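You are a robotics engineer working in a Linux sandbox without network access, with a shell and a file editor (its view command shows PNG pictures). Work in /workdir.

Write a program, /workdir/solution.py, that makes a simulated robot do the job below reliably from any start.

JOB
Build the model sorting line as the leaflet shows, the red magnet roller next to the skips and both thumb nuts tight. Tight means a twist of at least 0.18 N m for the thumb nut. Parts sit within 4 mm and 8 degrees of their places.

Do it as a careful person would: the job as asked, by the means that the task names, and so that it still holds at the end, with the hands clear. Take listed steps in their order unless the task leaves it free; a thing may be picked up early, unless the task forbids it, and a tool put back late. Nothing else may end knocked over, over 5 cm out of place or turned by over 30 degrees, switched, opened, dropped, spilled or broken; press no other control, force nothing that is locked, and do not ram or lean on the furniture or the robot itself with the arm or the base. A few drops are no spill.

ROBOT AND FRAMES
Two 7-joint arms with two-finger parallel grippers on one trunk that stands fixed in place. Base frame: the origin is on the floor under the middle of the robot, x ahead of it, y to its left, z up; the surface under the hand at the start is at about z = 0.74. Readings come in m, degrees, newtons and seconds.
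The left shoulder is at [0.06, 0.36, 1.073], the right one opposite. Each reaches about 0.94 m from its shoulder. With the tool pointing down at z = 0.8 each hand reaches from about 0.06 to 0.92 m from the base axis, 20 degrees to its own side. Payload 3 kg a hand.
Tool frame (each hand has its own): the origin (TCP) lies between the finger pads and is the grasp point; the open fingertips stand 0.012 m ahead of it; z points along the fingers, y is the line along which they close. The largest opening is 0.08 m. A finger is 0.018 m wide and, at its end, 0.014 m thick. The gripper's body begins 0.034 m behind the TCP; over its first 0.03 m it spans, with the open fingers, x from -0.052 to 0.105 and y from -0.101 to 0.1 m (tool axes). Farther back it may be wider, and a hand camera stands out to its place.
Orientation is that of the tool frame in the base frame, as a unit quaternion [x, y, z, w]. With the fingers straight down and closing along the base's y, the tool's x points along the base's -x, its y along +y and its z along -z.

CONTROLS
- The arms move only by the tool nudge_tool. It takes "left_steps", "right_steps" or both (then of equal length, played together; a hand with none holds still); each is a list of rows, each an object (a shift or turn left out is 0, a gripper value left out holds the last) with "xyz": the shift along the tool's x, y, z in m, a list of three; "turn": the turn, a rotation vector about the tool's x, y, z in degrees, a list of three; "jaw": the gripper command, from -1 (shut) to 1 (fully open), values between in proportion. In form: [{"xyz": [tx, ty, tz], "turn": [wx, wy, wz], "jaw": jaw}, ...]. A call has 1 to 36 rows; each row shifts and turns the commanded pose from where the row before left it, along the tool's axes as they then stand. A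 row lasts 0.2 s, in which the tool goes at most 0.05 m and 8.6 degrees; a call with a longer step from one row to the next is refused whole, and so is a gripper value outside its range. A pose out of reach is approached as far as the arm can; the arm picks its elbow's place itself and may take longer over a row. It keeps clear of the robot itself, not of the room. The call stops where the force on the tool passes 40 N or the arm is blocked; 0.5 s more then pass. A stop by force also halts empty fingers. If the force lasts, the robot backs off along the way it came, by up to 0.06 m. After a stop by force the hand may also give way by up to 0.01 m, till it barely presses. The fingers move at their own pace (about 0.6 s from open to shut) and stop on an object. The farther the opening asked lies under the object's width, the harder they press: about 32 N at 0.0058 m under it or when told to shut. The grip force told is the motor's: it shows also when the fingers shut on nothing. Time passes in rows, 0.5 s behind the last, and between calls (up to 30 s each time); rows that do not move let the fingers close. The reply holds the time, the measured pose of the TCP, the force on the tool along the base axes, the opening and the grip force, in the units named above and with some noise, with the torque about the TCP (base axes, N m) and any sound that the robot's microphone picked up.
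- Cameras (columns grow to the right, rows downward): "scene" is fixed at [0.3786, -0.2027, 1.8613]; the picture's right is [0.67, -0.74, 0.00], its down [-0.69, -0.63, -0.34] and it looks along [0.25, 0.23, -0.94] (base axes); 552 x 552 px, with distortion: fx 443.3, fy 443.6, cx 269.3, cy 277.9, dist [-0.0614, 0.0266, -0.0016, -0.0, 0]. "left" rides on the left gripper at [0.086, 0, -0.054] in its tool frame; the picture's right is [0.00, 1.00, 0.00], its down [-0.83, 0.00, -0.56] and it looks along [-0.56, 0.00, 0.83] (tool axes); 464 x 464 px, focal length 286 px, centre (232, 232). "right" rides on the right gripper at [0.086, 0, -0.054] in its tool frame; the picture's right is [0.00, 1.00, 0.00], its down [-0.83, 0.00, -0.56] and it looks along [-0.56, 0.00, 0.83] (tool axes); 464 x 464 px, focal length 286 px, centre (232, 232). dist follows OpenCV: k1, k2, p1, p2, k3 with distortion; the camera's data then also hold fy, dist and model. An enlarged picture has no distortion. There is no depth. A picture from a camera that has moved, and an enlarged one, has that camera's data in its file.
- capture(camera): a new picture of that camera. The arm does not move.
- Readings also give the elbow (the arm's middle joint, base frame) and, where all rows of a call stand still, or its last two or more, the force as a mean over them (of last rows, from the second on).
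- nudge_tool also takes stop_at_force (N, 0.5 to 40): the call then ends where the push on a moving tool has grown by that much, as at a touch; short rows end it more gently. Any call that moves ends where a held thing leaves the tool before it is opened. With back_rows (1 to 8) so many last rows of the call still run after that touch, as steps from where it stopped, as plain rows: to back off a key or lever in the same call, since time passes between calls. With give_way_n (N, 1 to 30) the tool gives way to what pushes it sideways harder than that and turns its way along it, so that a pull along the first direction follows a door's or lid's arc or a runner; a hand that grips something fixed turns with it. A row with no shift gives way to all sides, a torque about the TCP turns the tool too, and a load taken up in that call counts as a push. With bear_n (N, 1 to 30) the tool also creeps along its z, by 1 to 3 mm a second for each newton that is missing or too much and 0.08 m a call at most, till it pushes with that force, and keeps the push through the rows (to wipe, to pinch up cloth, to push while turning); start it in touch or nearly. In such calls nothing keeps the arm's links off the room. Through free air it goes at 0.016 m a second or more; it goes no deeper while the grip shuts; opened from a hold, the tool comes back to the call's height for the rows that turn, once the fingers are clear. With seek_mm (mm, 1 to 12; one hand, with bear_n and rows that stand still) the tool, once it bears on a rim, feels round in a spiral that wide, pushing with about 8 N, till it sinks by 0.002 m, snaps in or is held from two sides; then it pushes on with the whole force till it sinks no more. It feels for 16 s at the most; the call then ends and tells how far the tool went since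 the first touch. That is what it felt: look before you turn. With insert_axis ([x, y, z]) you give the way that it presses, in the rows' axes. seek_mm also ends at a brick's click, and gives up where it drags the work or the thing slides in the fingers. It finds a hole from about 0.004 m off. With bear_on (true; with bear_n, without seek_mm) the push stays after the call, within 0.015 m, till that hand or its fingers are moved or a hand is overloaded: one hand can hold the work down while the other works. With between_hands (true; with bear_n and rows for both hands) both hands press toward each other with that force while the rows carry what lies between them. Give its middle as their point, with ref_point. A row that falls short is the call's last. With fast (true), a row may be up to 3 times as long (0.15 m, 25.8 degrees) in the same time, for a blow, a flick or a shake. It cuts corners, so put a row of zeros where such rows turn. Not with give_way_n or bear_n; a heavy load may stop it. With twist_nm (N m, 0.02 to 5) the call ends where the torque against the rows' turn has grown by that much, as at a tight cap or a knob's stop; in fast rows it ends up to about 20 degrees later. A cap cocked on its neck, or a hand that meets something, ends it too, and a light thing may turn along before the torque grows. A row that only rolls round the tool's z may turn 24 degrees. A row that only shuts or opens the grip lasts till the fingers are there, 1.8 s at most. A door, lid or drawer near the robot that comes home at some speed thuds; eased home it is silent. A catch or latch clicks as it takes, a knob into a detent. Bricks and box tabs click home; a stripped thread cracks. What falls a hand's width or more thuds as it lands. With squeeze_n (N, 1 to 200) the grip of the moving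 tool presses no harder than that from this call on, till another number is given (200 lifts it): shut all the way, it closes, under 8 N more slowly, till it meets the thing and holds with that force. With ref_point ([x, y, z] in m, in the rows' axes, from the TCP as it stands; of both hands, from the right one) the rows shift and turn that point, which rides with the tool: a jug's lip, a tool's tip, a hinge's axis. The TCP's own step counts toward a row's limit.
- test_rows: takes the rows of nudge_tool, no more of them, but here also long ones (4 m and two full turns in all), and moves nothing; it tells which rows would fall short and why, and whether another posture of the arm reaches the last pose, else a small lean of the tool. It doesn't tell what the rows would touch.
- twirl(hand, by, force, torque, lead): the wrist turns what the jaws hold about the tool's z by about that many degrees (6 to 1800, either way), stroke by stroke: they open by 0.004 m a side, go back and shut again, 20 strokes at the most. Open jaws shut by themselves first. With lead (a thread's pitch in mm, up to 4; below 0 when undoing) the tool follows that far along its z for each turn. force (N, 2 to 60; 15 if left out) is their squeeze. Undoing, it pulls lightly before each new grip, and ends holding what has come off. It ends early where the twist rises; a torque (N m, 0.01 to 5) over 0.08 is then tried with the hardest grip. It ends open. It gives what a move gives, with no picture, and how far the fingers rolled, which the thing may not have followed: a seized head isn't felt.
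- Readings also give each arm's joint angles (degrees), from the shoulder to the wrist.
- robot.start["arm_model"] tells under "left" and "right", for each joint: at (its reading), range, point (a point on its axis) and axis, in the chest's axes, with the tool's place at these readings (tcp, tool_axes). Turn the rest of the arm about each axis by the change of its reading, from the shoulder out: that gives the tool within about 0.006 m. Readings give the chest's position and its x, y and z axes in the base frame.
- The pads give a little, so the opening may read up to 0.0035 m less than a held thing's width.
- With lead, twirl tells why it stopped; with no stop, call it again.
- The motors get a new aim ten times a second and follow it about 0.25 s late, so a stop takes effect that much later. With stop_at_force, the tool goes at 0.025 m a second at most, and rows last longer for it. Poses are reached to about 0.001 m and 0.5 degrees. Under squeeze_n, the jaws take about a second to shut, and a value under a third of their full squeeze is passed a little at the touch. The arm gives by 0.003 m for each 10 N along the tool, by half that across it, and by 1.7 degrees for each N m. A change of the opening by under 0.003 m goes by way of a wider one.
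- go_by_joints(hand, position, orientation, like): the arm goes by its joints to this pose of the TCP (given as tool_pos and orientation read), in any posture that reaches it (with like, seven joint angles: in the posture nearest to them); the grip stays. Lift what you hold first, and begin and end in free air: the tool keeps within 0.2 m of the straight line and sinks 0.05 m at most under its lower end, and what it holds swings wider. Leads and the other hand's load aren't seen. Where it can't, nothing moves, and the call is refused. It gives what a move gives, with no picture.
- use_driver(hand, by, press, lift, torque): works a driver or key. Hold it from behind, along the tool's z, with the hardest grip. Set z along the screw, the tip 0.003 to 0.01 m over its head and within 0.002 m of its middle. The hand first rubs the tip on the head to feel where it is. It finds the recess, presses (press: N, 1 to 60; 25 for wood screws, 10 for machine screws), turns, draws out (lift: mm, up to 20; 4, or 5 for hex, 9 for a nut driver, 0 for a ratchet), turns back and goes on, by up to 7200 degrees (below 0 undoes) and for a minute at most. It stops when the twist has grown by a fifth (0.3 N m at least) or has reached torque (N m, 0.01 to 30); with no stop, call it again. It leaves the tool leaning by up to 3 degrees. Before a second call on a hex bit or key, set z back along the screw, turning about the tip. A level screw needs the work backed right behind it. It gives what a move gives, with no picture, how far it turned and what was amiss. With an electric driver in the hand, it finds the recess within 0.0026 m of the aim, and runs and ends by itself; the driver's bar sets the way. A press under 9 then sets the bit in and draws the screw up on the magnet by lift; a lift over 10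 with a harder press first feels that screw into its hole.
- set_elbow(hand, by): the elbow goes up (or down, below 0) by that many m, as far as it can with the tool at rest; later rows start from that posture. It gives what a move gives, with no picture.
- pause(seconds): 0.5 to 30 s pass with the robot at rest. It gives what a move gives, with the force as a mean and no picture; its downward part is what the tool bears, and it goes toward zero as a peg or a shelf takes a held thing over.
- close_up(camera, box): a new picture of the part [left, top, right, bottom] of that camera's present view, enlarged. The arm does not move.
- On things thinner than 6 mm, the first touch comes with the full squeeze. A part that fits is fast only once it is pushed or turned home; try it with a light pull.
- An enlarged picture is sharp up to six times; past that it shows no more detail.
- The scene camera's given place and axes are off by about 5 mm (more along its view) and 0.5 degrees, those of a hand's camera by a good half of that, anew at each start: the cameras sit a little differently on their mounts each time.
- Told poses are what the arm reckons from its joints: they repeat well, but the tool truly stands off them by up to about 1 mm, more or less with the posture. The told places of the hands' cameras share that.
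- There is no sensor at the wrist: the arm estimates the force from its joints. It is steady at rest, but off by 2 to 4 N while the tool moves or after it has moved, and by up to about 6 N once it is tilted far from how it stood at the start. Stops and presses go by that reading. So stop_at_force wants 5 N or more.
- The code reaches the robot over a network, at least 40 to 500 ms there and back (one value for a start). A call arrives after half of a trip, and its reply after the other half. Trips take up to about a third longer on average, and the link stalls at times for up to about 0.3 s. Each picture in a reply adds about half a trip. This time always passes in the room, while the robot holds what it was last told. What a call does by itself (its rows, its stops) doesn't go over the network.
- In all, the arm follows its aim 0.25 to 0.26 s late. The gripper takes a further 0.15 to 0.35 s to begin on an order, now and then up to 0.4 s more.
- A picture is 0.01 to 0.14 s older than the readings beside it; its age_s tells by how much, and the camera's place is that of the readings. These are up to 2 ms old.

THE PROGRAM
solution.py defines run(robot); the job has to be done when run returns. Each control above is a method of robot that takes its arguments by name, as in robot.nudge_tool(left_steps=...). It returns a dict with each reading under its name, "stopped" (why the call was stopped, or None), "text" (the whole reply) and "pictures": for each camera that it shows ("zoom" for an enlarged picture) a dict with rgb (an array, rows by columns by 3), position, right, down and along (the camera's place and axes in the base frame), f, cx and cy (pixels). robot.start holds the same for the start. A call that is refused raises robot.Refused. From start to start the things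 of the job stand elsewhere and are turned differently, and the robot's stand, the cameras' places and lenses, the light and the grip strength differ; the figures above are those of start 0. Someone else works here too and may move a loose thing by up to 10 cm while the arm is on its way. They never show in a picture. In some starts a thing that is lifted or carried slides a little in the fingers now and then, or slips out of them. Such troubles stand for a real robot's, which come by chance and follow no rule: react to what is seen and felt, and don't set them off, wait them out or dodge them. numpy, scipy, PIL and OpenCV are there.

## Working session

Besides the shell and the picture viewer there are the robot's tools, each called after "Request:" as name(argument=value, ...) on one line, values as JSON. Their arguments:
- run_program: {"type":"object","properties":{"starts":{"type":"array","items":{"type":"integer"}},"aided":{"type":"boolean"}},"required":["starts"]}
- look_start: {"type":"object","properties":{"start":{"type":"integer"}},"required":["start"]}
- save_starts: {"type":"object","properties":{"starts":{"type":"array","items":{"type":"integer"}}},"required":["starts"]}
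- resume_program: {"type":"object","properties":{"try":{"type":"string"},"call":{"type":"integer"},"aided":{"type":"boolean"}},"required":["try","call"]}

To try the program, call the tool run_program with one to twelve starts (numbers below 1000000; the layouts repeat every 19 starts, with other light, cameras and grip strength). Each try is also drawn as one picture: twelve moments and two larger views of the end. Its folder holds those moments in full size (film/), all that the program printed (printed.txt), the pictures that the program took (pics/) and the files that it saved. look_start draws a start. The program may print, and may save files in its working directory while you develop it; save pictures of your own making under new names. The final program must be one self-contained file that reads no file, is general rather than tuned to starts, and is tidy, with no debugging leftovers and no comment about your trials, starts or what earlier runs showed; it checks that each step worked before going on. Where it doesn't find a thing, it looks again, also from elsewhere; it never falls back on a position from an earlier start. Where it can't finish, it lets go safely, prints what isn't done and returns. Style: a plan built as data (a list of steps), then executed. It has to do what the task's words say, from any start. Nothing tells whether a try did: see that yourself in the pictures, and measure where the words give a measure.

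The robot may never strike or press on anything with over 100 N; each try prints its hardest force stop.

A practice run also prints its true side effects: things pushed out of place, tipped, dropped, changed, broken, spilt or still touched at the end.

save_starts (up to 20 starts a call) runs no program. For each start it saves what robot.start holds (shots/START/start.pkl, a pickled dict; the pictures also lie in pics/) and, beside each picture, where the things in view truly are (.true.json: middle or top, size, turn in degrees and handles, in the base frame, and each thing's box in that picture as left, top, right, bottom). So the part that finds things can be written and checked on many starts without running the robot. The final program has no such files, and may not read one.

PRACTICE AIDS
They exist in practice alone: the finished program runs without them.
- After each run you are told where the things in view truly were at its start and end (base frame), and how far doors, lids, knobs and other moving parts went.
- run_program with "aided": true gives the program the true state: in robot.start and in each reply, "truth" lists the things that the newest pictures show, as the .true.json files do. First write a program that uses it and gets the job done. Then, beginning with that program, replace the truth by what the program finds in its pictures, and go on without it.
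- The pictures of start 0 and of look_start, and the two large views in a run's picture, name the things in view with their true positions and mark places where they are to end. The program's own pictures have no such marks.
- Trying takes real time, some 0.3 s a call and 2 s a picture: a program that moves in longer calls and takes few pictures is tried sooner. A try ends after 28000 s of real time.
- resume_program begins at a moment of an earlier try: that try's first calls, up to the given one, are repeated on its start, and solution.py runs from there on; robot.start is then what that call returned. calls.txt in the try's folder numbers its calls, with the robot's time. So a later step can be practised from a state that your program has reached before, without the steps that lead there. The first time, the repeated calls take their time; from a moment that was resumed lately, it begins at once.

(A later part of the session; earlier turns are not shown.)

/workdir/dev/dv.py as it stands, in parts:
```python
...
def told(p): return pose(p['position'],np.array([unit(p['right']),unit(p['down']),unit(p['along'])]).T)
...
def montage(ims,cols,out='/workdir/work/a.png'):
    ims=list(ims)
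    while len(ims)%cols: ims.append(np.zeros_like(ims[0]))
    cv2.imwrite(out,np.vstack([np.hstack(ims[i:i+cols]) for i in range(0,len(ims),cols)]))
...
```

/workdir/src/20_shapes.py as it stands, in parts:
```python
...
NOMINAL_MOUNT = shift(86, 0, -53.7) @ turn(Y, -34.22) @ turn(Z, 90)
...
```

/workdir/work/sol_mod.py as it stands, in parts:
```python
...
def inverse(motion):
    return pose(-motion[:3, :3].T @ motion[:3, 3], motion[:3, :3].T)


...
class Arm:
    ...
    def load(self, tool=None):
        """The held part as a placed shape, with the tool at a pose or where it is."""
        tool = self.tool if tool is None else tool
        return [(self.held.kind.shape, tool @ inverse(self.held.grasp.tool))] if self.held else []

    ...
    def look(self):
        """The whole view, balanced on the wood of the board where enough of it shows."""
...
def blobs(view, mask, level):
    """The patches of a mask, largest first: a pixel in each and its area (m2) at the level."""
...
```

```bash
cd /workdir && cat src/40_arm.py src/50_bench.py
```

```text
# ---------------------------------------------------------------------------
# One arm, with its gripper and camera
# ---------------------------------------------------------------------------

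class Setback(Exception):
    """Something did not go as planned; the step may be tried again."""


class Held(NamedTuple):
    kind: Kind
    grasp: Grasp


class Arm:
    def __init__(self, robot, name):
        self.robot, self.name = robot, name
        self.side = 1 if name == "left" else -1
        self.mount, self.offset, self.gain = NOMINAL_MOUNT, np.zeros(3), np.ones(3)
        self.held = None
        self.read(robot.start)
        model = robot.start["arm_model"][name]
        joints, tool_z = np.array(model["point"]), self.tool[:3, 2]
        self.shoulder = np.array(robot.start["chest position"]) + joints[0] @ np.array(robot.start["chest axes"])
        self.stretch = np.linalg.norm(joints[3] - joints[0]) + np.linalg.norm(joints[4] - joints[3])
        self.tool_length = (model["tcp"] - joints[4]) @ tool_z
        self.wrist_offset = np.linalg.norm(np.cross(model["tcp"] - joints[4], tool_z))
        self.roll_sign = np.sign(model["axis"][6] @ tool_z)
        self.roll_middle, self.roll_span = np.mean(model["range"][6]), np.ptp(model["range"][6]) / 2

    def read(self, reply):
        def reading(name):
            return reply[f"{self.name}_{name}"]

        self.tool = pose(reading("tool_pos") + self.offset, Rotation.from_quat(reading("orientation")).as_matrix())
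        self.opening, self.roll = reading("opening"), reading("joint angles")[6]
        self.force, self.torque = np.array(reading("wrist_force")), np.array(reading("torque"))

    def call(self, control, **arguments):
        try:
            reply = getattr(self.robot, control)(**arguments)
        except self.robot.Refused as refusal:
            raise Setback(f"{control} was refused: {refusal}") from refusal
        self.read(reply)
        return reply

    def load(self, tool=None):
        """The held part as a placed shape, with the tool at a pose or where it is."""
        tool = self.tool if tool is None else tool
        return [(self.held.kind.shape, tool @ inverse(self.held.grasp.tool))] if self.held else []

    # -- reach ----------------------------------------------------------------

    def posture(self, tool):
        """Reach to spare (m), the wrist's roll and the wrist's bearing from the shoulder (degrees) at a pose."""
        to_shoulder = self.shoulder - moved(tool, -Z * self.tool_length)
        x, y, z = to_shoulder @ tool[:3, :3]
        spare = self.stretch - np.hypot(np.hypot(x, y) - self.wrist_offset, z)
        roll = self.roll_middle + wrapped(-self.roll_sign * np.degrees(np.arctan2(y, x)) - self.roll_middle)
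        return spare, roll, np.degrees(np.arctan2(-to_shoulder[1], -to_shoulder[0]))

    def strain(self, tool):
        """0 for an easy pose, more for an awkward one, infinite for one out of reach."""
        spare, roll, _ = self.posture(tool)
        to_stop = self.roll_span - abs(roll - self.roll_middle)
        if spare < 3 * MM or to_stop < 10 or tool[1, 3] * self.side < -0.22:
            return np.inf
        return 1.5 * ramp(spare, 18 * MM, 0) + ramp(to_stop, 35, 10) + abs(roll) / 900

    def sweep(self, start, goal):
        """Poses from start to goal along a straight line, turning the way that the wrist can."""
        swings = [aligning(-Z, tool[:3, 2]) for tool in (start, goal)]
        levelled = [inverse(swing) @ tool @ DOWN for swing, tool in zip(swings, (start, goal))]
        yaws = [np.degrees(np.arctan2(tool[1, 0], tool[0, 0])) for tool in levelled]
        _, roll, bearing = np.subtract(self.posture(goal), (0, self.roll, self.posture(start)[2]))
        rough = bearing - self.roll_sign * roll
        yaw = rough + wrapped(yaws[1] - yaws[0] - rough)
        swings = [to_twist(swing) for swing in swings]
        offset = goal[:3, 3] - start[:3, 3]
        count = 1 + int(max(np.linalg.norm(offset) / 0.02, (abs(yaw) + angle_between(start[:3, 2], goal[:3, 2])) / 6))
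        return [pose(start[:3, 3] + offset * part) @ from_twist(swings[0] + (swings[1] - swings[0]) * part)
                @ turn(Z, yaws[0] + yaw * part) @ DOWN for part in np.arange(1, count + 1) / count]

    # -- motion ---------------------------------------------------------------

    def glide(self, poses, step=25, opening=None, **limits):
        """Goes through the poses in rows of at most step mm, and says why it was stopped, if it was."""
        rows, here = [], self.tool
        for goal in poses:
            distance, angle = gap(here, goal)
            count = 1 + int(max(distance / (step * MM), angle / min(8, step)))
            start, twist = here, to_twist(inverse(here) @ goal)
            for part in np.arange(1, count + 1) / count:
                there = start @ from_twist(twist * part)
                row, here = to_twist(inverse(here) @ there), there
                rows.append({"xyz": row[:3].tolist(), "turn": np.degrees(row[3:]).tolist()})
        if opening is not None:
            rows[0]["jaw"] = min(1.0, 2 * opening / WIDEST - 1)
        rows += [{}, {}]
        for first in range(0, len(rows), 36):
            reply = self.call("nudge_tool", **{f"{self.name}_steps": rows[first:first + 36]}, **limits)
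            if reply["stopped"]:
                return reply["stopped"]
        return None

    def move(self, poses, within=1.5, step=25, opening=None):
        """Goes through free air, and corrects the last pose until it is met within so many mm."""
        for _ in range(4):
            stopped = self.glide(poses, step, opening)
            if stopped:
                raise Setback(f"the {self.name} arm was stopped: {stopped}")
            poses, opening = poses[-1:], None
            distance, angle = gap(self.tool, poses[0])
            if distance < within * MM and angle < max(within, 0.4):
                return
        if distance > 5 * MM or angle > 4:
            raise Setback(f"the {self.name} arm does not reach its pose")

    def set_jaws(self, opening):
        rows = [{"jaw": min(1.0, 2 * opening / WIDEST - 1)}, {}, {}, {}]
        self.call("nudge_tool", **{f"{self.name}_steps": rows})

    # -- camera ---------------------------------------------------------------

    def look(self):
        """The whole view, balanced on the wood of the board where enough of it shows."""
        picture = self.robot.capture(camera=self.name)["pictures"][self.name]
        view = View(picture, self, self.gain)
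        wood = view.smooth[view.mask("wood")]
        if len(wood) > 3000:
            self.gain = self.gain * COLOURS["wood"] / np.median(wood, axis=0)
        return View(picture, self, self.gain)

    def close_up(self, view, points):
        """An enlarged picture of the part of the view round the points, exposed like the view."""
        pixels = np.clip(view.project(points)[0], 0, view.size)
        half = int(np.clip(np.ptp(pixels, axis=0).max() * 0.55 + 8, 39, view.size.min() / 2))
        if half > 0.36 * view.size.min():
            return view
        middle = (pixels.min(axis=0) + pixels.max(axis=0)) / 2
        left, top = (int(value) - half for value in np.clip(middle, half, view.size - half))
        box_px = [left, top, left + 2 * half, top + 2 * half]
        picture = self.robot.close_up(camera=self.name, box=box_px)["pictures"]["zoom"]
        exposure = view.smooth[top:top + 2 * half, left:left + 2 * half].mean() / (picture["rgb"] * self.gain).mean()
        return View(picture, self, self.gain * exposure)

    def calibrate(self, view, base):
        """Finds how the camera sits, from the open pads and the level base; returns the base's pose."""
        halves = [BASE.corners[BASE.corners[:, 1] * side > 0] for side in SIDES]
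        base_views = [view] + [self.close_up(view, moved(base, half)) for half in halves]
        pad_views = [self.close_up(view, moved(self.tool, pad.corners)) for pad in OPEN_PADS.solids]
        for pad_view in pad_views:
            pad_view.fingers = [(Shape([SHANK]), place) for _, place in pad_view.fingers]
        for reaches in ((6, 4, 2, 1, 0.5), (2, 1, 0.5)):
            base = fit_shape(BASE, base, base_views, firmness(5, 1), reaches=reaches).place
            self.mount = inverse(self.tool) @ turned_about(view.camera, aligning(base[:3, 2], Z))
            pads = fit_shape(OPEN_PADS, self.tool, pad_views, firmness(3, (0.01, 0.01, 0.4)), reaches=reaches)
            if pads.support > 0.5:
                self.mount = inverse(pads.place) @ view.camera
        return fit_shape(BASE, base, base_views, firmness(5, 1)).place

    def measure_held(self, view, others):
        """Finds how the part now sits between the pads."""
        kind, grasp = self.held
        (shape, place), = self.load()
        views = [self.close_up(view, moved(place, shape.corners))]
        firm = firmness((5, 0.5, 5), (1.5, 10, 1.5), grasp.tool)
        best = fit_shape(shape, place, views, firm, others, (4, 2.5, 1.5, 1, 0.5))
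        if best.support < 0.8:
            for pitch, (x, z) in itertools.product((0, -12, 12, -28, 28), ((0, 0), (0, 7), (-7, 3), (7, 3))):
                slid = self.tool @ shift(x, 0, z) @ turn(Y, pitch) @ inverse(grasp.tool)
                fit = fit_shape(shape, slid, views, firm, others, (6, 4, 2, 1, 0.5))
                best = max(best, fit, key=lambda fit: fit.evidence)
                if best.support > 0.8:
                    break
        if best.support < 0.5:
            raise Setback(f"the {kind.name} is not seen in the fingers")
        self.held = Held(kind, grasp._replace(tool=inverse(best.place) @ self.tool))


def viewpoint(point, distance, pitch, yaw):
    """The tool pose whose camera faces a point; at a pitch of 0 the fingers hang straight down."""
    attitude = turn(Z, yaw) @ turn(Y, pitch) @ DOWN
    return pose(point) @ attitude @ pose(-moved(NOMINAL_MOUNT, Z * distance))


# ---------------------------------------------------------------------------
# What stands on the table
# ---------------------------------------------------------------------------

KIT = {FRAME: 2, ROLLER: 4, MAGNET_ROLLER: 1, YELLOW_SKIP: 1, GREEN_SKIP: 1, CHUTE: 1, PILLAR: 2, BRIDGE: 1, NUT: 2}
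WELL_SEEN = 0.6


class Thing:
    """A loose part. A doubted one was missing at the last look, but is still kept clear of."""

    def __init__(self, kind, place):
        self.kind, self.place, self.doubted = kind, place, False

    @property
    def middle(self):
        return moved(self.place, self.kind.shape.centre)


class Bench:
    """The base's pose, the parts built into it and the loose ones, as last seen."""

    def __init__(self):
        self.base, self.built, self.loose = None, [], []

    def ground(self):
        return [(TABLE, self.base), (BOARD, self.base)]

    def standing(self, without=None):
        """All that stands on the table or the board, as placed shapes."""
        items = [(shape, self.base) for shape in (BASE, HOLDERS, LEAFLET) if shape is not without]
        items += [(kind.shape, self.base @ seat) for kind, seat in self.built]
        return items + [(thing.kind.shape, thing.place) for thing in self.loose if thing is not without]

    def in_sight(self, without=None):
        """Those of them that may hide a part from a camera."""
        doubted = [thing.place for thing in self.loose if thing.doubted]
        return [(shape, place) for shape, place in self.standing(without)
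                if shape is not LEAFLET and not any(place is other for other in doubted)]

    def at_hand(self, kind):
        return [thing for thing in self.loose if thing.kind is kind and not thing.doubted]

    def lacking(self, kind):
        return KIT[kind] - len(self.at_hand(kind)) - sum(other is kind for other, _ in self.built)

    def find_base(self, view, level):
        """The base's pose if the view shows it, else None."""
        fits = [fit_shape(BASE, place, [view], firmness(20, (1, 1, 10)), reaches=(16, 10, 6, 3, 2, 1))
                for pixel, area in blobs(view, view.mask("slate"), level) if area > 0.012
                for place in likely_places(BASE_PLATE, view, view.mask("slate"), pixel, level)]
        best = max(fits, key=lambda fit: fit.support, default=None)
        return best.place if best and best.support > 0.7 else None

    def refit_base(self, views, others=()):
        fit = fit_shape(BASE, self.base, views, firmness(2, 0.3), [*self.in_sight(BASE), *others], (3, 2, 1, 0.5))
        if fit.support < WELL_SEEN:
            raise Setback("the base is not seen where it was")
        self.base = fit.place

    def scan(self, arm):
        """Checks the known parts against a new picture, and looks in it for those that are lacking."""
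        view = arm.look()
        for thing in self.loose:
            share, fill = view.cover(thing.kind.shape, thing.place, self.in_sight(thing))
            thing.doubted |= share > 0.5 and fill < 0.55
        self.search(view)
        return view

    def search(self, view):
        for paint in dict.fromkeys(kind.paint for kind in KIT):
            tried = []
            while self.add_one(view, paint, tried):
                pass

    def add_one(self, view, paint, tried):
        """Tries to make out one more lacking part of a paint; says whether there may be more to try."""
        kinds = [kind for kind in KIT if kind.paint == paint and self.lacking(kind) > 0]
        if not kinds:
            return False
        level = moved(self.base, Z * BOARD_TOP * MM)[2]
        parts = [item for item in self.in_sight() if item[0] not in (BASE, HOLDERS)]
        known = view.draw(view.fingers, grow=3) | view.draw(parts, paint, grow=3)
        if paint in ("black", "white"):
            known |= view.draw([(LEAFLET, self.base)], grow=3)
        votes = np.where(known | (view.draw(parts) & ~view.mask(paint)), 0.4, view.mask(paint))
        for pixel, area in blobs(view, view.mask(paint) & ~known, level):
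            x, y, _ = moved(inverse(self.base), view.on_level(pixel, level + 15 * MM))
            largest = 5 * max(kind.shape.radius for kind in kinds) ** 2
            if (2e-4 < area < largest and -0.4 < x < 0.33 and abs(y) < 0.65
                    and all(np.linalg.norm(pixel - other) > 5 for other in tried)):
                tried.append(pixel)
                self.make_out(view, [(kind, place) for kind in kinds
                                     for place in likely_places(kind, view, votes, pixel, level)])
                return True
        return False

    def make_out(self, view, guesses):
        """Fits the guesses, first to the view and then to an enlargement, and keeps the best if it is good."""
        others, close = self.in_sight(), view
        for reaches, least in (((8, 5, 3, 2), 0.4), ((3, 2, 1, 0.5), WELL_SEEN)):
            fits = []
            for kind, place in guesses:
                fit = fit_shape(kind.shape, place, [close], firmness(15, 8, pose(kind.shape.centre)), others, reaches)
                share, fill = view.cover(kind.shape, fit.place, others)
                if fit.support > least and share > 0.45 and fill > 0.6 and self.could_lie(kind, fit.place):
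                    unusual = kind.off_rest(fit.place) / 100 + 0.1 * (fit.place[2, 2] < 0.7 and kind.spindle is None)
                    fits.append((fit.evidence * fill - unusual * 4 * kind.shape.radius, kind, fit.place))
            if not fits:
                return
            guesses = [(kind, place) for _, kind, place in sorted(fits, key=lambda fit: -fit[0])]
            kind, place = guesses[0]
            if close is view and least < WELL_SEEN:
                close = view.arm.close_up(view, moved(place, kind.shape.corners))
        found = Thing(kind, kind.righted(place))
        doubted = [thing for thing in self.loose if thing.kind is kind and thing.doubted]
        if len(doubted) >= self.lacking(kind):
            self.loose.remove(min(doubted, key=lambda thing: np.linalg.norm(thing.middle - found.middle)))
        self.loose.append(found)

    def could_lie(self, kind, place):
        """Whether a part could rest so: near something that bears it, and not sunk into anything."""
        fixed = Obstacles([(shape, self.base) for shape in (TABLE, BOARD, BASE, LEAFLET)])
        return (fixed.clearance([(kind.shape, lifted(place, 8))], MM) > 0
                and Obstacles(self.ground() + self.standing()).clearance([(kind.shape, place)], 9 * MM) < 8 * MM)

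    def examine(self, arm, thing):
        """Measures a loose part again from close by."""
        view, shape = self.scan(arm), thing.kind.shape
        if thing in self.loose and not thing.doubted:
            close = arm.close_up(view, moved(thing.place, shape.corners))
            fit = fit_shape(shape, thing.place, [close], firmness(3, 3, pose(shape.centre)), self.in_sight(thing))
            if fit.support > WELL_SEEN:
                thing.place = thing.kind.righted(fit.place)
                return
            thing.doubted = True
            self.search(view)
        raise Setback(f"the {thing.kind.name} is not where it was")


def blobs(view, mask, level):
    """The patches of a mask, largest first: a pixel in each and its area (m2) at the level."""
    mask = cv2.morphologyEx(np.uint8(mask), cv2.MORPH_OPEN, np.ones((3, 3), np.uint8))
    _, _, stats, pixels = cv2.connectedComponentsWithStats(mask)
    found = [(pixel, count * (view.project(view.on_level(pixel, level))[1] / view.focal) ** 2)
             for pixel, count in zip(pixels[1:], stats[1:, cv2.CC_STAT_AREA])]
    return sorted(found, key=lambda blob: -blob[1])
```

```bash
cd /workdir && cat src/60_planner.py src/70_job.py
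```

```text
# ---------------------------------------------------------------------------
# Choosing grasps and ways
# ---------------------------------------------------------------------------

class Stance(NamedTuple):
    """Where the tool takes or leaves a part, and how wide the fingers are to open there."""
    cost: float
    tool: np.ndarray
    opening: float
    place: np.ndarray


def way_out(tool):
    """The poses by which the open hand leaves a part: back along its fingers, then up."""
    back = tool @ shift(z=-22)
    return [back, lifted(back, 48)]


class Site:
    """A part's pose among its surroundings, where it is to be taken (with a lean, if need be) or left."""

    def __init__(self, bench, kind, place, thing=None):
        self.kind, self.place, self.taking = kind, place, thing is not None
        self.ground, self.others = Obstacles(bench.ground()), Obstacles(bench.standing(thing))
        self.part = Obstacles([(kind.shape, place)])
        self.foot = moved(place, kind.shape.corners)[:, 2].min()

    def options(self, arm, grasp):
        """Tool poses within reach, easiest first."""
        found = []
        for twin in self.kind.twins:
            place = self.place @ twin
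            upright = place @ grasp.tool
            tilt = angle_between(upright[:3, 2], -Z)
            if tilt > 62:
                continue
            axis, foot = np.cross(upright[:3, 3] - arm.shoulder, Z), np.r_[upright[:2, 3], self.foot]
            for lean in (0, 3, 6, 9, 13) if self.taking else (0,):
                tool = turned_about(upright, turn(axis, lean), foot) if lean else upright
                strain = arm.strain(tool)
                if strain < np.inf:
                    found.append((strain + tilt / 45 + lean / 8 + gap(arm.tool, tool)[1] / 900, tool, place))
                if strain < 0.3:
                    break
        return sorted(found, key=lambda option: option[0])

    def stance(self, arm, grasp, limit=np.inf):
        """The cheapest stance that is clear of everything and costs less than the limit, or None."""
        best = None
        for cost, tool, place in self.options(arm, grasp):
            if cost >= limit:
                break
            tightness, opening = self.tightness(tool, grasp.width)
            if cost + tightness < limit:
                limit, best = cost + tightness, Stance(cost + tightness, tool, opening, place)
        return best

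    def tightness(self, tool, width):
        """A cost for how little room the gripper has, and the opening that leaves the most."""
        back, high = way_out(tool)
        poses = [tool, tool @ shift(z=-10), back, lifted(back, 22), high]
        hands = [(HAND, at) for at in poses]
        hand_room = 10 * MM
        for obstacles in (self.ground, self.part, self.others):
            hand_room = obstacles.clearance(hands, hand_room) if hand_room > 2.5 * MM else 0
        if hand_room <= 2.5 * MM or self.ground.clearance(fingers(tool, width), MM) < MM:
            return np.inf, None
        best, best_room = None, 0.4 * MM
        for extra in (20, 14, 10, 7, 5) if self.taking else (12, 8, 5, 3):
            opening = min(width + extra * MM, WIDEST)
            pair = [finger for at in poses for finger in fingers(at, opening)]
            room = self.part.clearance(pair, self.others.clearance(pair, 6 * MM))
            if room > best_room:
                best, best_room = opening, room
            if room > 5.5 * MM:
                break
        if best is None:
            return np.inf, None
        return ramp(hand_room, 10 * MM, 2.5 * MM) + 1.5 * ramp(best_room, 4 * MM, 0), best


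def best_grasp(arm, source, goal, grasps, limit=np.inf):
    """The cheapest grasp, with its cost, by which an arm gets a part from one site to another."""
    best = None
    for grasp in sorted(grasps, key=lambda grasp: grasp.cost):
        take = source.stance(arm, grasp, limit - grasp.cost)
        leave = take and goal.stance(arm, grasp, limit - grasp.cost - take.cost)
        if leave:
            limit, best = grasp.cost + take.cost + leave.cost, grasp
    return limit, best


def free_way(bench, arm, goal, opening):
    """Poses that lead up, across and down to the goal, clear of all that is known to stand about."""
    def bulk(tool):
        return [(HAND, tool), *fingers(tool, opening), *arm.load(tool)]

    def lowest(tool):
        return min(moved(place, shape.corners)[:, 2].min() for shape, place in bulk(tool))

    def raised(tool, height):
        return pose(Z * max(0.0, height - lowest(tool))) @ tool

    obstacles = Obstacles(bench.standing() if bench.base is not None else [])
    hop = arm.sweep(arm.tool, goal)
    if len(hop) <= 2 and all(obstacles.clearance(bulk(tool), 3 * MM) > 2 * MM for tool in hop):
        return hop
    floor = min(lowest(arm.tool), lowest(goal)) if bench.base is None else moved(bench.base, Z * 92 * MM)[2]
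    for drawn_in, height in itertools.product((0, 0.1, 0.2), floor + np.array([0, 0.03, 0.05, 0.08])):
        start, end = raised(arm.tool, height), raised(goal, height)
        inward = pose(-X * drawn_in)
        across = [raised(tool, height) for tool in arm.sweep(inward @ start, inward @ end)]
        if drawn_in:
            parts = np.linspace(0.2, 1, 5)
            across = [*(pose(-X * drawn_in * part) @ start for part in parts), *across,
                      *(pose(-X * drawn_in * (1 - part)) @ end for part in parts)]
        room = min([15 * MM] + [0.8 * obstacles.clearance(bulk(tool), 20 * MM) for tool in (start, end)
                                if height > floor + 0.07])
        if all(obstacles.clearance(bulk(tool), room) >= room for tool in across):
            return [start, start, *across, end, goal]
    raise Setback("there is no free way")


# ---------------------------------------------------------------------------
# The job
# ---------------------------------------------------------------------------

class Step(NamedTuple):
    kind: Kind
    where: str
    seat: np.ndarray  # the part's final pose in the base's frame
    depth: float  # how far (mm) it goes down from where it meets its holder


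NOTCH_SEAT = NOTCH_FLOOR - RECESS + 2.8
NUT_SEAT = PILLAR_TOP + BRIDGE_TOP
ENDS = (("far", 1), ("near", -1))
PLAN = [
    *(Step(FRAME, f"in the {end} slot", shift(side * SLOT_X, SLOT_Y, -RECESS), RECESS) for end, side in ENDS),
    *(Step(kind, f"in notch {k + 1} from the skips", shift(0, SLOT_Y + (k - 2) * NOTCH_PITCH, NOTCH_SEAT),
           FRAME_TOP - NOTCH_FLOOR) for k, kind in enumerate([MAGNET_ROLLER] + 4 * [ROLLER])),
    Step(YELLOW_SKIP, "in the far pocket", shift(SKIP_X, SKIP_Y, -RECESS), RECESS),
    Step(GREEN_SKIP, "in the near pocket", shift(-SKIP_X, SKIP_Y, -RECESS), RECESS),
    Step(CHUTE, "in the square pocket", shift(0, CHUTE_Y, -RECESS), RECESS),
    *(Step(PILLAR, f"over the {end} stud", shift(side * STUD_X, STUD_Y, 0), STUD_TOP) for end, side in ENDS),
    Step(BRIDGE, "on the pillars", shift(0, STUD_Y, PILLAR_TOP), STUD_TOP - PILLAR_TOP),
    *(Step(NUT, f"tight on the {end} stud", shift(side * STUD_X, STUD_Y, NUT_SEAT), STUD_TOP - NUT_SEAT)
      for end, side in ENDS),
]

FIRST_LOOKS = [(0.63, 0.0), (0.55, 0.0), (0.63, 0.15), (0.63, -0.15), (0.5, 0.25), (0.5, -0.25)]
SURVEY_SPOTS = [(70, 290), (40, -270), (150, -340), (140, -90), (-100, -300), (20, -450), (140, 130), (-130, 0),
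                (-100, 300), (20, 480), (0, 0), (230, -300), (-250, -200), (-250, 200)]
SURVEY_ANGLES = [(12, 0), (8, 70), (8, -70), (-12, 0)]
TRIES = 6


class Job:
    def __init__(self, robot):
        self.arms = [Arm(robot, "right"), Arm(robot, "left")]
        self.bench, self.level = Bench(), 0.748

    # -- getting about --------------------------------------------------------

    def travel(self, arm, goal, opening=None, within=1.5):
        for other in self.arms:
            if other is not arm:
                self.park(other)
        arm.move(free_way(self.bench, arm, goal, max(arm.opening, opening or 0)), within, opening=opening)

    def park(self, arm):
        rest = pose((0.42, arm.side * 0.53, self.level + 0.26)) @ DOWN
        if gap(arm.tool, rest)[0] > 0.03:
            arm.move(free_way(self.bench, arm, rest, arm.opening), within=10, step=35)

    def face(self, arm, point, distance, pitch, yaw):
        """Points an open hand's camera at a point, more aslant if it is far off; says if that could be done."""
        for slant in (0, 12, 24, 36):
            tool = viewpoint(point, distance, pitch - slant, yaw)
            crowded = self.bench.base is not None and Obstacles(self.bench.standing()).clearance(
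                [(HAND, tool), *fingers(tool, WIDEST)], 25 * MM) < 25 * MM
            if arm.strain(tool) < 1 and not crowded:
                self.travel(arm, tool, WIDEST, within=10)
                return True
        return False

    # -- finding things -------------------------------------------------------

    def get_bearings(self):
        """Finds the base with each camera, calibrates the camera on it, and makes the arms agree on it."""
        for arm in self.arms:
            known = [] if self.bench.base is None else [self.bench.base[:2, 3]]
            for x, y in known + FIRST_LOOKS:
                if self.face(arm, (x, y, self.level), 0.31, 8, 0):
                    view = arm.look()
                    base = self.bench.find_base(view, self.level)
                    if base is not None:
                        break
            else:
                raise Setback("the base was not found")
            base = arm.calibrate(view, base)
            if known:
                arm.offset = self.bench.base[:3, 3] - base[:3, 3]
                arm.call("pause", seconds=0.5)
            else:
                self.bench.base, self.level = base, moved(base, Z * BOARD_TOP * MM)[2]

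    def survey(self, kinds, rounds=len(SURVEY_ANGLES)):
        """Looks from one spot after another, first where a part was last, until none of the kinds is lacking."""
        bench = self.bench
        for pitch, yaw in SURVEY_ANGLES[:rounds]:
            last = [thing.middle for thing in bench.loose if thing.doubted and thing.kind in kinds]
            for point in last + [moved(bench.base, np.array([x, y, 0]) * MM) for x, y in SURVEY_SPOTS]:
                if not any(bench.lacking(kind) for kind in kinds):
                    return
                arm = self.arms[int(point[1] > bench.base[1, 3] + 0.05)]
                if self.face(arm, np.r_[point[:2], self.level + 0.015], 0.3, pitch, yaw):
                    bench.scan(arm)

    # -- taking ---------------------------------------------------------------

    def choose(self, step):
        """The arm, loose part and grasp that serve a step best."""
        bench, limit, best = self.bench, np.inf, None
        if not bench.at_hand(step.kind):
            self.survey([step.kind])
        goal = Site(bench, step.kind, bench.base @ step.seat)
        for thing in bench.at_hand(step.kind):
            source = Site(bench, thing.kind, thing.place, thing)
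            for arm in self.arms:
                limit, grasp = best_grasp(arm, source, goal, step.kind.grasps, limit)
                best = (arm, thing, grasp) if grasp else best
        if best is None:
            raise Setback(f"no {step.kind.name} can be taken")
        return best

    def take(self, arm, thing, grasp):
        bench, kind = self.bench, thing.kind
        for looks in range(4):
            stance = Site(bench, kind, thing.place, thing).stance(arm, grasp)
            if stance is None:
                raise Setback(f"there is no room to take the {kind.name}")
            back, high = way_out(stance.tool)
            distance, angle = gap(arm.tool, high)
            if looks and distance < 12 * MM and angle < 12:
                break
            self.travel(arm, high, stance.opening, within=4)
            bench.examine(arm, thing)
        arm.move([high, back], within=0.5, opening=stance.opening)
        if arm.glide([stance.tool], step=3, stop_at_force=8):
            arm.glide([back, high])
            raise Setback(f"the fingers met something on their way to the {kind.name}")
        arm.set_jaws(0)
        if not -4.5 * MM < arm.opening - grasp.width < 2.5 * MM or arm.opening < MM:
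            arm.set_jaws(stance.opening)
            arm.glide([back, high])
            raise Setback(f"the fingers did not close on the {kind.name}")
        bench.loose.remove(thing)
        arm.held = Held(kind, grasp)
        arm.glide([lifted(arm.tool, 14)], step=4)
        arm.glide([lifted(arm.tool, 36)])
        arm.measure_held(arm.look(), bench.in_sight())

    # -- setting in -----------------------------------------------------------

    def aim(self, arm, step):
        """Measures base and part in one view, and returns the stance that seats the part."""
        bench, view = self.bench, arm.look()
        arm.measure_held(view, bench.in_sight())
        holder = moved(bench.base @ lifted(step.seat, step.depth), step.kind.shape.corners * (1, 1, 0))
        bench.refit_base([view, arm.close_up(view, holder)], arm.load())
        return self.seating(arm, step)

    def seating(self, arm, step):
        kind, grasp = arm.held
        stance = Site(self.bench, kind, self.bench.base @ step.seat).stance(arm, grasp)
        if stance is None:
            raise Setback(f"the {kind.name} sits wrong in the fingers")
        return stance

    def set_in(self, arm, step):
        self.travel(arm, lifted(self.seating(arm, step).tool, step.depth + 22))
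        stance = self.aim(arm, step)
        arm.move([lifted(stance.tool, step.depth + 4)], within=0.3, step=10)
        stance = self.aim(arm, step)
        arm.move([lifted(stance.tool, step.depth + 2)], within=0.25, step=10)
        arm.glide([lifted(stance.tool, step.depth - 4)], step=1, stop_at_force=7)
        if (arm.tool[2, 3] - stance.tool[2, 3]) / MM > step.depth - 2.5:
            raise Setback("blocked")
        if step.depth > 15:
            arm.glide([lifted(stance.tool, 5)], step=5, stop_at_force=10)
        arm.glide([lifted(stance.tool, -1)], step=1, stop_at_force=7)
        arm.set_jaws(stance.opening)
        arm.held = None
        arm.glide(way_out(arm.tool), step=10)
        self.bench.built.append((step.kind, step.seat))

    def do(self, step):
        arm, thing, grasp = self.choose(step)
        self.take(arm, thing, grasp)
        self.set_in(arm, step)


def run(robot):
    job = Job(robot)
    job.get_bearings()
    job.survey(KIT, rounds=1)
    for step in PLAN:
        job.do(step)
```

```bash
cd /workdir && cat dev/hooks.py dev/dv.py dev/mj.py dev/r_data.py dev/t_scan.py; ls runs; ls runs/008_start10 runs/008_start10/*
```

```text
# ======== development hooks (not part of the final program) ========
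import pickle, time, traceback, os
np.set_printoptions(precision=2, suppress=True, linewidth=200)
DEV = dict(n=0, t0=time.time(), truth=None, save=True)
def tw(T):
    t = to_twist(T); return np.r_[t[:3] * 1e3, np.degrees(t[3:])].round(2)
def log(*a): print(f'[{DEV["n"]}]', *a, flush=True)
def wrap(obj, name):
    def deco(f):
        old = getattr(obj, name)
        setattr(obj, name, lambda *a, **k: f(old, *a, **k))
    return deco
@wrap(View, '__init__')
def _(old, s, picture, arm, gain):
    old(s, picture, arm, gain); s.rgb = np.asarray(picture['rgb']); s.pic = picture; s.opening = arm.opening; s.gain = gain
def overlay(view, items, others=()):
    im = view.rgb[:, :, ::-1].copy()
    for shape, place in items:
        e = Edges(shape, place, view, [o for o in others if o[1] is not place])
        if not len(e.points): continue
        e.search(place, 0.7 * MM); m = e.misses(place)
        for (u, v), t, mm, ps in zip(view.project(moved(place, e.points))[0], e.trust, m, e.pixel_size):
            c = (0, 255, 0) if t > 0.3 and abs(mm) < ps + 0.25 * MM else ((0, 0, 255) if t <= 0.3 else (255, 0, 255))
            cv2.circle(im, (int(round(u * 4)), int(round(v * 4))), 4, c, -1, shift=2)
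    return im[::-1, ::-1].copy()
def snap(tag, view, items, others=()):
    os.makedirs('dbg', exist_ok=True); DEV['k'] = DEV.get('k', 0) + 1
    name = f'dbg/{DEV["k"]:03d}_{DEV["n"]}_{tag}'
    cv2.imwrite(name + '.jpg', overlay(view, items, others), [cv2.IMWRITE_JPEG_QUALITY, 88])
    return name
def dump(name, view, **extra):
    pickle.dump(dict(pic={k: view.pic[k] for k in ('rgb', 'f', 'cx', 'cy')}, tool=view.tool, opening=view.opening, gain=view.gain, mount=view.arm.mount, **extra), open(name + '.pkl', 'wb'))
def state(bench):
    return dict(base=bench.base, built=[(k.name, s) for k, s in bench.built], loose=[(t.kind.name, t.place, t.doubted) for t in bench.loose])
class Counting:
    def __init__(s, robot): s._r = robot; s.start = robot.start; s.Refused = robot.Refused
    def __getattr__(s, name):
        f = getattr(s._r, name)
        def g(**k):
            DEV['n'] += 1; r = f(**k); DEV['reply'] = r
            if r.get('truth'): DEV['truth'] = r['truth']
            txt = r.get('text', '')
            if r.get('stopped') or name in ('twirl',) or 'seek_mm' in k or 'sound' in txt.lower() or 'heard' in txt.lower():
                log('  reply', name, {a: b for a, b in k.items() if 'steps' not in a}, '|', r.get('stopped'), '|', ' '.join(l for l in txt.splitlines() if not l.startswith(('left_', 'right_', 'chest', 'time_s')))[:400])
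            return r
        return g
LAST = {}
_fit = fit_shape
def fit_shape(shape, place, views, firm, others=(), *a, **k):
    f = _fit(shape, place, views, firm, others, *a, **k); LAST.update(fit=f, views=views, shape=shape, others=others, start=place); return f
@wrap(Arm, 'calibrate')
def _(old, s, view, base):
    b = old(s, view, base); log(s.name, 'mount', tw(inverse(NOMINAL_MOUNT) @ s.mount), 'base', tw(b), round(LAST['fit'].support, 2)); snap('calib', view, [(BASE, b)]); return b
@wrap(Bench, 'scan')
def _(old, s, arm):
    before = {id(t): t.doubted for t in s.loose}; st = state(s); t0 = time.process_time(); n0 = DEV['n']
    v = old(s, arm)
    ch = [('+' if id(t) not in before else '?') + f'{t.kind.name} {moved(inverse(s.base), t.middle) * 1e3} tilt {angle_between(t.place[:3, 2], Z):.0f}' for t in s.loose if before.get(id(t)) != t.doubted]
    if ch or DEV['n'] - n0 > 1:
        log('scan', arm.name, f'{time.process_time() - t0:.1f}s {DEV["n"] - n0} pics', '; '.join(ch))
        dump(snap('scan', v, [(t.kind.shape, t.place) for t in s.loose], s.in_sight()), v, state=st)
    return v
@wrap(Bench, 'make_out')
def _(old, s, view, guesses):
    before = list(s.loose); n0 = DEV['n']; st = state(s); others = s.in_sight(); old(s, view, guesses)
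    new = [t for t in s.loose if t not in before]
    if DEV['n'] > n0:
        v = LAST['views'][0]
        dump(snap('found' if new else 'reject', v, [(t.kind.shape, t.place) for t in new] or [(LAST['shape'], LAST['fit'].place)], others), v, state=st, guesses=[(k.name, p) for k, p in guesses])
@wrap(Bench, 'examine')
def _(old, s, arm, thing):
    p = thing.place; LAST.clear()
    try: old(s, arm, thing)
    finally:
        if LAST:
            log('examine', thing.kind.name, 'change', tw(inverse(p) @ thing.place), 'support', round(LAST['fit'].support, 2))
            dump(snap('examine', LAST['views'][0], [(LAST['shape'], LAST['fit'].place)], LAST['others']), LAST['views'][0], state=state(s), place=p, kind=thing.kind.name)
@wrap(Arm, 'measure_held')
def _(old, s, view, others):
    g = s.held.grasp.tool; kind = s.held.kind
    try: old(s, view, others)
    finally:
        v = LAST['views'][0]; (shape, place), = s.load()
        f = _fit(shape, place, [v], firmness(.001, .001), others, (0.5,))
        log('held', kind.name, 'change(tool)', tw(inverse(s.held.grasp.tool) @ g), 'support', round(f.support, 2), 'opening', s.opening)
        dump(snap('held', v, [(shape, place)], others), v, grasp=g, kind=kind.name, state=state(DEV['job'].bench))
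@wrap(Bench, 'refit_base')
def _(old, s, views, others=()):
    b = s.base
    try: old(s, views, others)
    finally:
        log('base change', tw(inverse(b) @ s.base), 'support', round(LAST['fit'].support, 2))
        for v in {id(v): v for v in views}.values(): snap('base', v, [(BASE, s.base)], LAST['others'])
@wrap(Arm, 'glide')
def _(old, s, poses, step=25, opening=None, **limits):
    f0 = s.force; r = old(s, poses, step, opening, **limits)
    if limits or DEV.get('verbose'): log('  glide', s.name, limits, 'off', tw(s.tool @ inverse(poses[-1]))[3:], (s.tool[:3, 3] - poses[-1][:3, 3]) * 1e3, 'F', f0, '->', s.force, 'T', s.torque, r or '')
    return r
@wrap(Arm, 'move')
def _(old, s, poses, within=1.5, *a, **k):
    n0 = DEV['n']; old(s, poses, within, *a, **k)
    if within < 1: log('  move', DEV['n'] - n0, 'calls off', (s.tool[:3, 3] - poses[-1][:3, 3]) * 1e3, tw(s.tool @ inverse(poses[-1]))[3:])
@wrap(Job, '__init__')
def _(old, s, robot):
    DEV['job'] = s; old(s, Counting(robot))
@wrap(Job, 'take')
def _(old, s, arm, thing, grasp):
    log('TAKE', arm.name, thing.kind.name, moved(inverse(s.bench.base), thing.middle) * 1e3, 'grasp', grasp.tool[:3, 3] * 1e3, 'x', grasp.tool[:3, 0], 'z', grasp.tool[:3, 2], f'cpu {time.process_time():.0f} real {time.time() - DEV["t0"]:.0f} sim {DEV["reply"].get("time_s")}')
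    return old(s, arm, thing, grasp)
_sb = Setback.__init__
def _init(s, *a): log('SETBACK', *a); Exception.__init__(s, *a)
Setback.__init__ = _init
_run = run
def run(robot):
    try: (globals().get('dev_run') or _run)(robot)
    except Exception: log(traceback.format_exc()[-900:])
    log('END', f'cpu {time.process_time():.0f} real {time.time() - DEV["t0"]:.0f}')
"""offline helpers"""
import glob,pickle,sys,os
import numpy as np,cv2
np.set_printoptions(precision=3,suppress=True,linewidth=200)
_src=''.join(open(f).read() for f in sorted(glob.glob('/workdir/src/[0-9]*.py')))
open('/workdir/work/sol_mod.py','w').write(_src)
sys.path.insert(0,'/workdir/work')
from sol_mod import *
import sol_mod as S
_a=np.radians(34.22)
NOM=pose((0.086,0,-0.0537),np.array([[0,1,0],[-np.cos(_a),0,-np.sin(_a)],[-np.sin(_a),0,np.cos(_a)]]).T)
class FakeArm:
    def __init__(s): s.mount=NOM.copy(); s.tool=np.eye(4); s.opening=0.08
def told(p): return pose(p['position'],np.array([unit(p['right']),unit(p['down']),unit(p['along'])]).T)
def loadview(path,arm,h='right'):
    p=pickle.load(open(path+'.pkl','rb')); r=p.get('reply',{})
    if h+'_tool_pos' in r:
        arm.tool=pose(r[h+'_tool_pos'],Rotation.from_quat(r[h+'_orientation']).as_matrix()); arm.opening=r[h+'_opening']
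    else: arm.tool=told(p)@inverse(NOM)
    return mkview(p,arm)
def mkview(p,arm,gain=1):
    v=View(p,arm,gain); v.rgb=np.asarray(p['rgb']); v.opening=arm.opening; return v
def overlay(view,items,scale=1,reach=0.7,others=()):
    im=cv2.resize(view.rgb[:,:,::-1],None,fx=scale,fy=scale,interpolation=cv2.INTER_CUBIC)
    for shape,place in items:
        e=Edges(shape,place,view,others)
        if not len(e.points): continue
        e.search(place,reach*MM); m=e.misses(place)
        px=view.project(moved(place,e.points))[0]
        for (u,v),t,mm,ps in zip(px,e.trust,m,e.pixel_size):
            c=(0,255,0) if t>0.3 and abs(mm)<ps+0.25*MM else ((0,0,255) if t<=0.3 else (255,0,255))
            cv2.circle(im,(int(round(((u+.5)*scale-.5)*4)),int(round(((v+.5)*scale-.5)*4))),4,c,-1,shift=2)
    return im[::-1,::-1].copy()
def montage(ims,cols,out='/workdir/work/a.png'):
    ims=list(ims)
    while len(ims)%cols: ims.append(np.zeros_like(ims[0]))
    cv2.imwrite(out,np.vstack([np.hstack(ims[i:i+cols]) for i in range(0,len(ims),cols)]))
def tw(T):
    t=to_twist(T); return np.r_[t[:3]*1e3,np.degrees(t[3:])].round(2)
import sys,cv2,numpy as np,os
cols=int(sys.argv[1]); sc=float(sys.argv[2]); ims=[]
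for f in sys.argv[3:]:
    im=cv2.imread(f); im=cv2.resize(im,None,fx=sc,fy=sc,interpolation=cv2.INTER_AREA if sc<1 else cv2.INTER_CUBIC)
    cv2.putText(im,os.path.basename(f)[:-4],(2,12),0,.45,(255,0,0),1); ims.append(im)
while len(ims)%cols: ims.append(np.zeros_like(ims[0]))
cv2.imwrite('/workdir/work/a.png',np.vstack([np.hstack(ims[i:i+cols]) for i in range(0,len(ims),cols)]))
def dev_run(robot):
    job = Job(robot); job.get_bearings(); b = job.bench; out = []
    for k, (x, y) in enumerate(SURVEY_SPOTS[:5]):
        point = moved(b.base, np.array([x, y, 0]) * MM); arm = job.arms[int(y > 50)]
        if not job.face(arm, np.r_[point[:2], job.level + 0.015], 0.3, 12, 0): continue
        v = arm.look(); tiles = []
        for r in range(3):
            for c in range(3):
                bx = [c * 154, r * 154, c * 154 + 156, r * 154 + 156]
                p = robot.close_up(camera=arm.name, box=bx)['pictures']['zoom']
                tiles.append((bx, {q: p[q] for q in ('rgb', 'f', 'cx', 'cy')}))
        out.append(dict(hand=arm.name, pic={q: v.pic[q] for q in ('rgb', 'f', 'cx', 'cy')}, tiles=tiles, tool=arm.tool, opening=arm.opening, mount=arm.mount, gain=arm.gain))
    pickle.dump(dict(base=b.base, stations=out), open('data.pkl', 'wb'))
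# offline: scan the start pictures (no zoom) and compare with the truth
from ba import *
import time,sys
L=pickle.load(open('/workdir/work/layouts.pkl','rb'))
NAME={'side frame':FRAME,'roller':ROLLER,'magnet roller':MAGNET_ROLLER,'yellow skip':YELLOW_SKIP,'green skip':GREEN_SKIP,'feed chute':CHUTE,'pillar':PILLAR,'camera bridge':BRIDGE,'thumb nut':NUT}
class R:
    def __init__(s,st): s.start=st
    def capture(s,camera): return s.start
ims=[]
for n in map(int,sys.argv[1:]):
    s=pickle.load(open(f'/workdir/shots/{n}/start.pkl','rb')); b,T=L[n]
    for h in ('right','left'):
        a=Arm(R(s),h); a.close_up=lambda v,p:v
        B=Bench(); t=time.time(); v=a.look(); fb=B.find_base(v,.748)
        B.base=pose((*b,.763)) if fb is None else fb
        t1=time.time(); v=B.scan(a); v.rgb=s['pictures'][h]['rgb']
        out=f'{n} {h} base {None if fb is None else tw(inverse(pose((*b,.763)))@fb)} {t1-t:.1f}s {time.time()-t1:.1f}s'
        for th in B.loose:
            d,tt=min(((np.linalg.norm(th.middle-x['centre']),x) for x in T if NAME.get(x['name']) is th.kind),key=lambda x:x[0])
            out+=f" |{th.kind.name[-6:]} {d*1e3:.0f}/{angle_between(th.place[:3,2],Z):.0f}"
        print(out)
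        ims.append(overlay(v,[(th.kind.shape,th.place) for th in B.loose]+([(BASE,fb)] if fb is not None else [])))
montage(ims,4)
002_start1
003_start1
004_start1
005_start1
006_start12
006_start5
007_start5
008_start0
008_start1
008_start10
008_start11
008_start12
008_start13
008_start17
008_start2
runs/008_start10/calls.txt
runs/008_start10/film.png
runs/008_start10/printed.txt
runs/008_start10/solution.py

runs/008_start10:
calls.txt
film
film.png
pics
printed.txt
solution.py

runs/008_start10/film:
00_0s.png
01_0s.png
02_7s.png
03_7s.png
04_7s.png
05_15s.png
06_15s.png
07_21s.png
08_21s.png
09_21s.png
10_26s.png
11_26s.png

runs/008_start10/pics:
000_left.json
000_left.png
000_right.json
000_right.png
000_scene.json
000_scene.png
004_right.json
004_right.png
006_right.json
006_right.png
009_right.json
009_right.png
012_right.json
012_right.png
014_right.json
014_right.png
```

```bash
cd /workdir && cat runs/008_start10/printed.txt; cat runs/008_start10/calls.txt | cut -c1-200; python3 - <<'E'
import cv2,numpy as np
ims=[cv2.imread(f'runs/008_start10/pics/{n}_right.png')[::-1,::-1] for n in ('004','006','009')]
ims.append(cv2.imread('runs/008_start2/dbg/'+sorted(__import__('os').listdir('runs/008_start2/dbg'))[0]))
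cv2.imwrite('work/a.png',np.vstack([np.hstack(ims[:2]),np.hstack(ims[2:])]))
E
cat runs/008_start2/printed.txt
```

```text
[11] SETBACK the base was not found
[11] Traceback (most recent call last):
  File "solution.py", line 1444, in run
    try: (globals().get('dev_run') or _run)(robot)
         ~~~~~~~~~~~~~~~~~~~~~~~~~~~~~~~~~~^^^^^^^
  File "solution.py", line 1448, in dev_run
    job = Job(robot); job.get_bearings(); b = job.bench; out = []
                      ~~~~~~~~~~~~~~~~^^
  File "solution.py", line 1219, in get_bearings
    raise Setback("the base was not found")
<run_path>.Setback: the base was not found

[11] END cpu 3 real 28
1 3.5 s nudge_tool
2 6.8 s nudge_tool
3 7.0 s capture
4 10.8 s nudge_tool
5 11.0 s capture
6 15.0 s nudge_tool
7 15.2 s capture
8 21.2 s nudge_tool
9 21.3 s capture
10 25.3 s nudge_tool
11 25.5 s capture
[7] right mount [ 0.88 -2.6  -1.5   0.24  0.07 -0.05] base [654.69 -17.04 763.28  -0.07   0.18  -0.05] 0.45
[14] left mount [-0.66  0.16 -0.95  0.07 -0.36  0.11] base [649.92 -16.54 763.52   0.02  -0.     0.  ] 0.92
[26] END cpu 6 real 105
```

View /workdir/work/a.png

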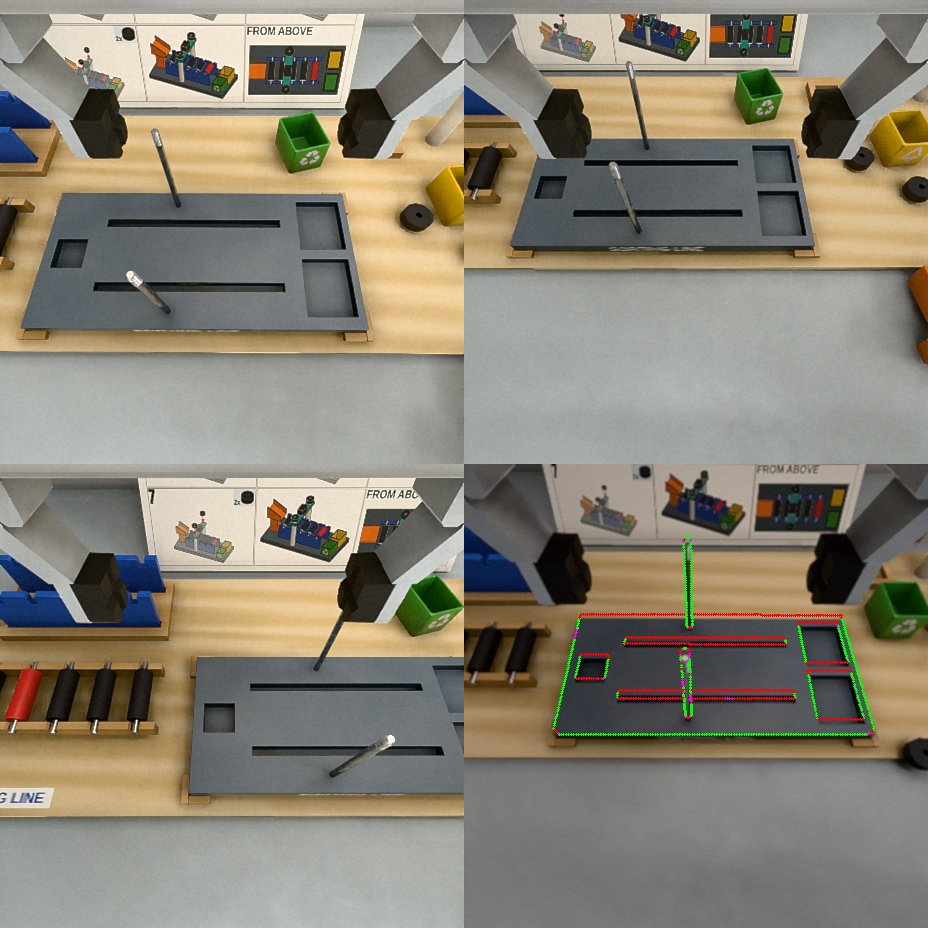

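```bash
cd /workdir/dev && cat > t_base.py <<'E'
from dv import *
import json
class R:
    def __init__(s,st): s.start=st
    def capture(s,camera): return dict(pictures={camera:s.pic})
def loadpic(path):
    j=json.load(open(path+'.json')); j['rgb']=cv2.imread(path+'.png')[:,:,::-1].copy(); return j
if __name__=='__main__':
    ims=[]
    for n,path in ((10,'008_start10/pics/004_right'),(2,'008_start2/pics/004_right'),(11,'008_start11/pics/004_right'),(17,'008_start17/pics/004_right')):
        s=pickle.load(open(f'/workdir/shots/{n}/start.pkl','rb'))
        r=R(s); a=Arm(r,'right'); r.pic=loadpic('/workdir/runs/'+path); a.tool=told(r.pic)@inverse(NOMINAL_MOUNT)
        v=a.look(); v.rgb=r.pic['rgb']
        print(n,a.gain,[(p.round(),round(ar,4)) for p,ar in blobs(v,v.mask('slate'),.748)[:3]])
        im=np.clip(v.smooth,0,255).astype(np.uint8)[:,:,::-1].copy(); im[v.mask('slate')]=(0,0,255)
        ims.append(im[::-1,::-1])
    montage(ims,2)
E
cat ../runs/008_start10/pics/004_right.json; python3 t_base.py
```

```text
{"position": [0.4923, 0.0013, 1.0256], "right": [-0.0055, 1.0, 0.0018], "down": [0.8967, 0.0042, 0.4426], "along": [0.4426, 0.0041, -0.8967], "f": 286.1, "cx": 232.0, "cy": 232.0, "age_s": 0.032}10 [0.92  0.902 0.881] [(array([367., 205.]), np.float64(0.0131)), (array([147., 245.]), np.float64(0.0007)), (array([206., 257.]), np.float64(0.0006))]
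2 [1.259 1.266 1.238] [(array([217., 253.]), np.float64(0.0318)), (array([120., 435.]), np.float64(0.0003)), (array([  5., 408.]), np.float64(0.0003))]
11 [0.965 0.981 0.981] [(array([245., 294.]), np.float64(0.0144)), (array([100., 279.]), np.float64(0.0109)), (array([231., 260.]), np.float64(0.0002))]Traceback (most recent call last):
  File "/workdir/dev/t_base.py", line 12, in <module>
    r=R(s); a=Arm(r,'right'); r.pic=loadpic('/workdir/runs/'+path); a.tool=told(r.pic)@inverse(NOMINAL_MOUNT)
                                    ~~~~~~~^^^^^^^^^^^^^^^^^^^^^^^
  File "/workdir/dev/t_base.py", line 7, in loadpic
    j=json.load(open(path+'.json')); j['rgb']=cv2.imread(path+'.png')[:,:,::-1].copy(); return j
                ~~~~^^^^^^^^^^^^^^
FileNotFoundError: [Errno 2] No such file or directory: '/workdir/runs/008_start17/pics/004_right.json'
```

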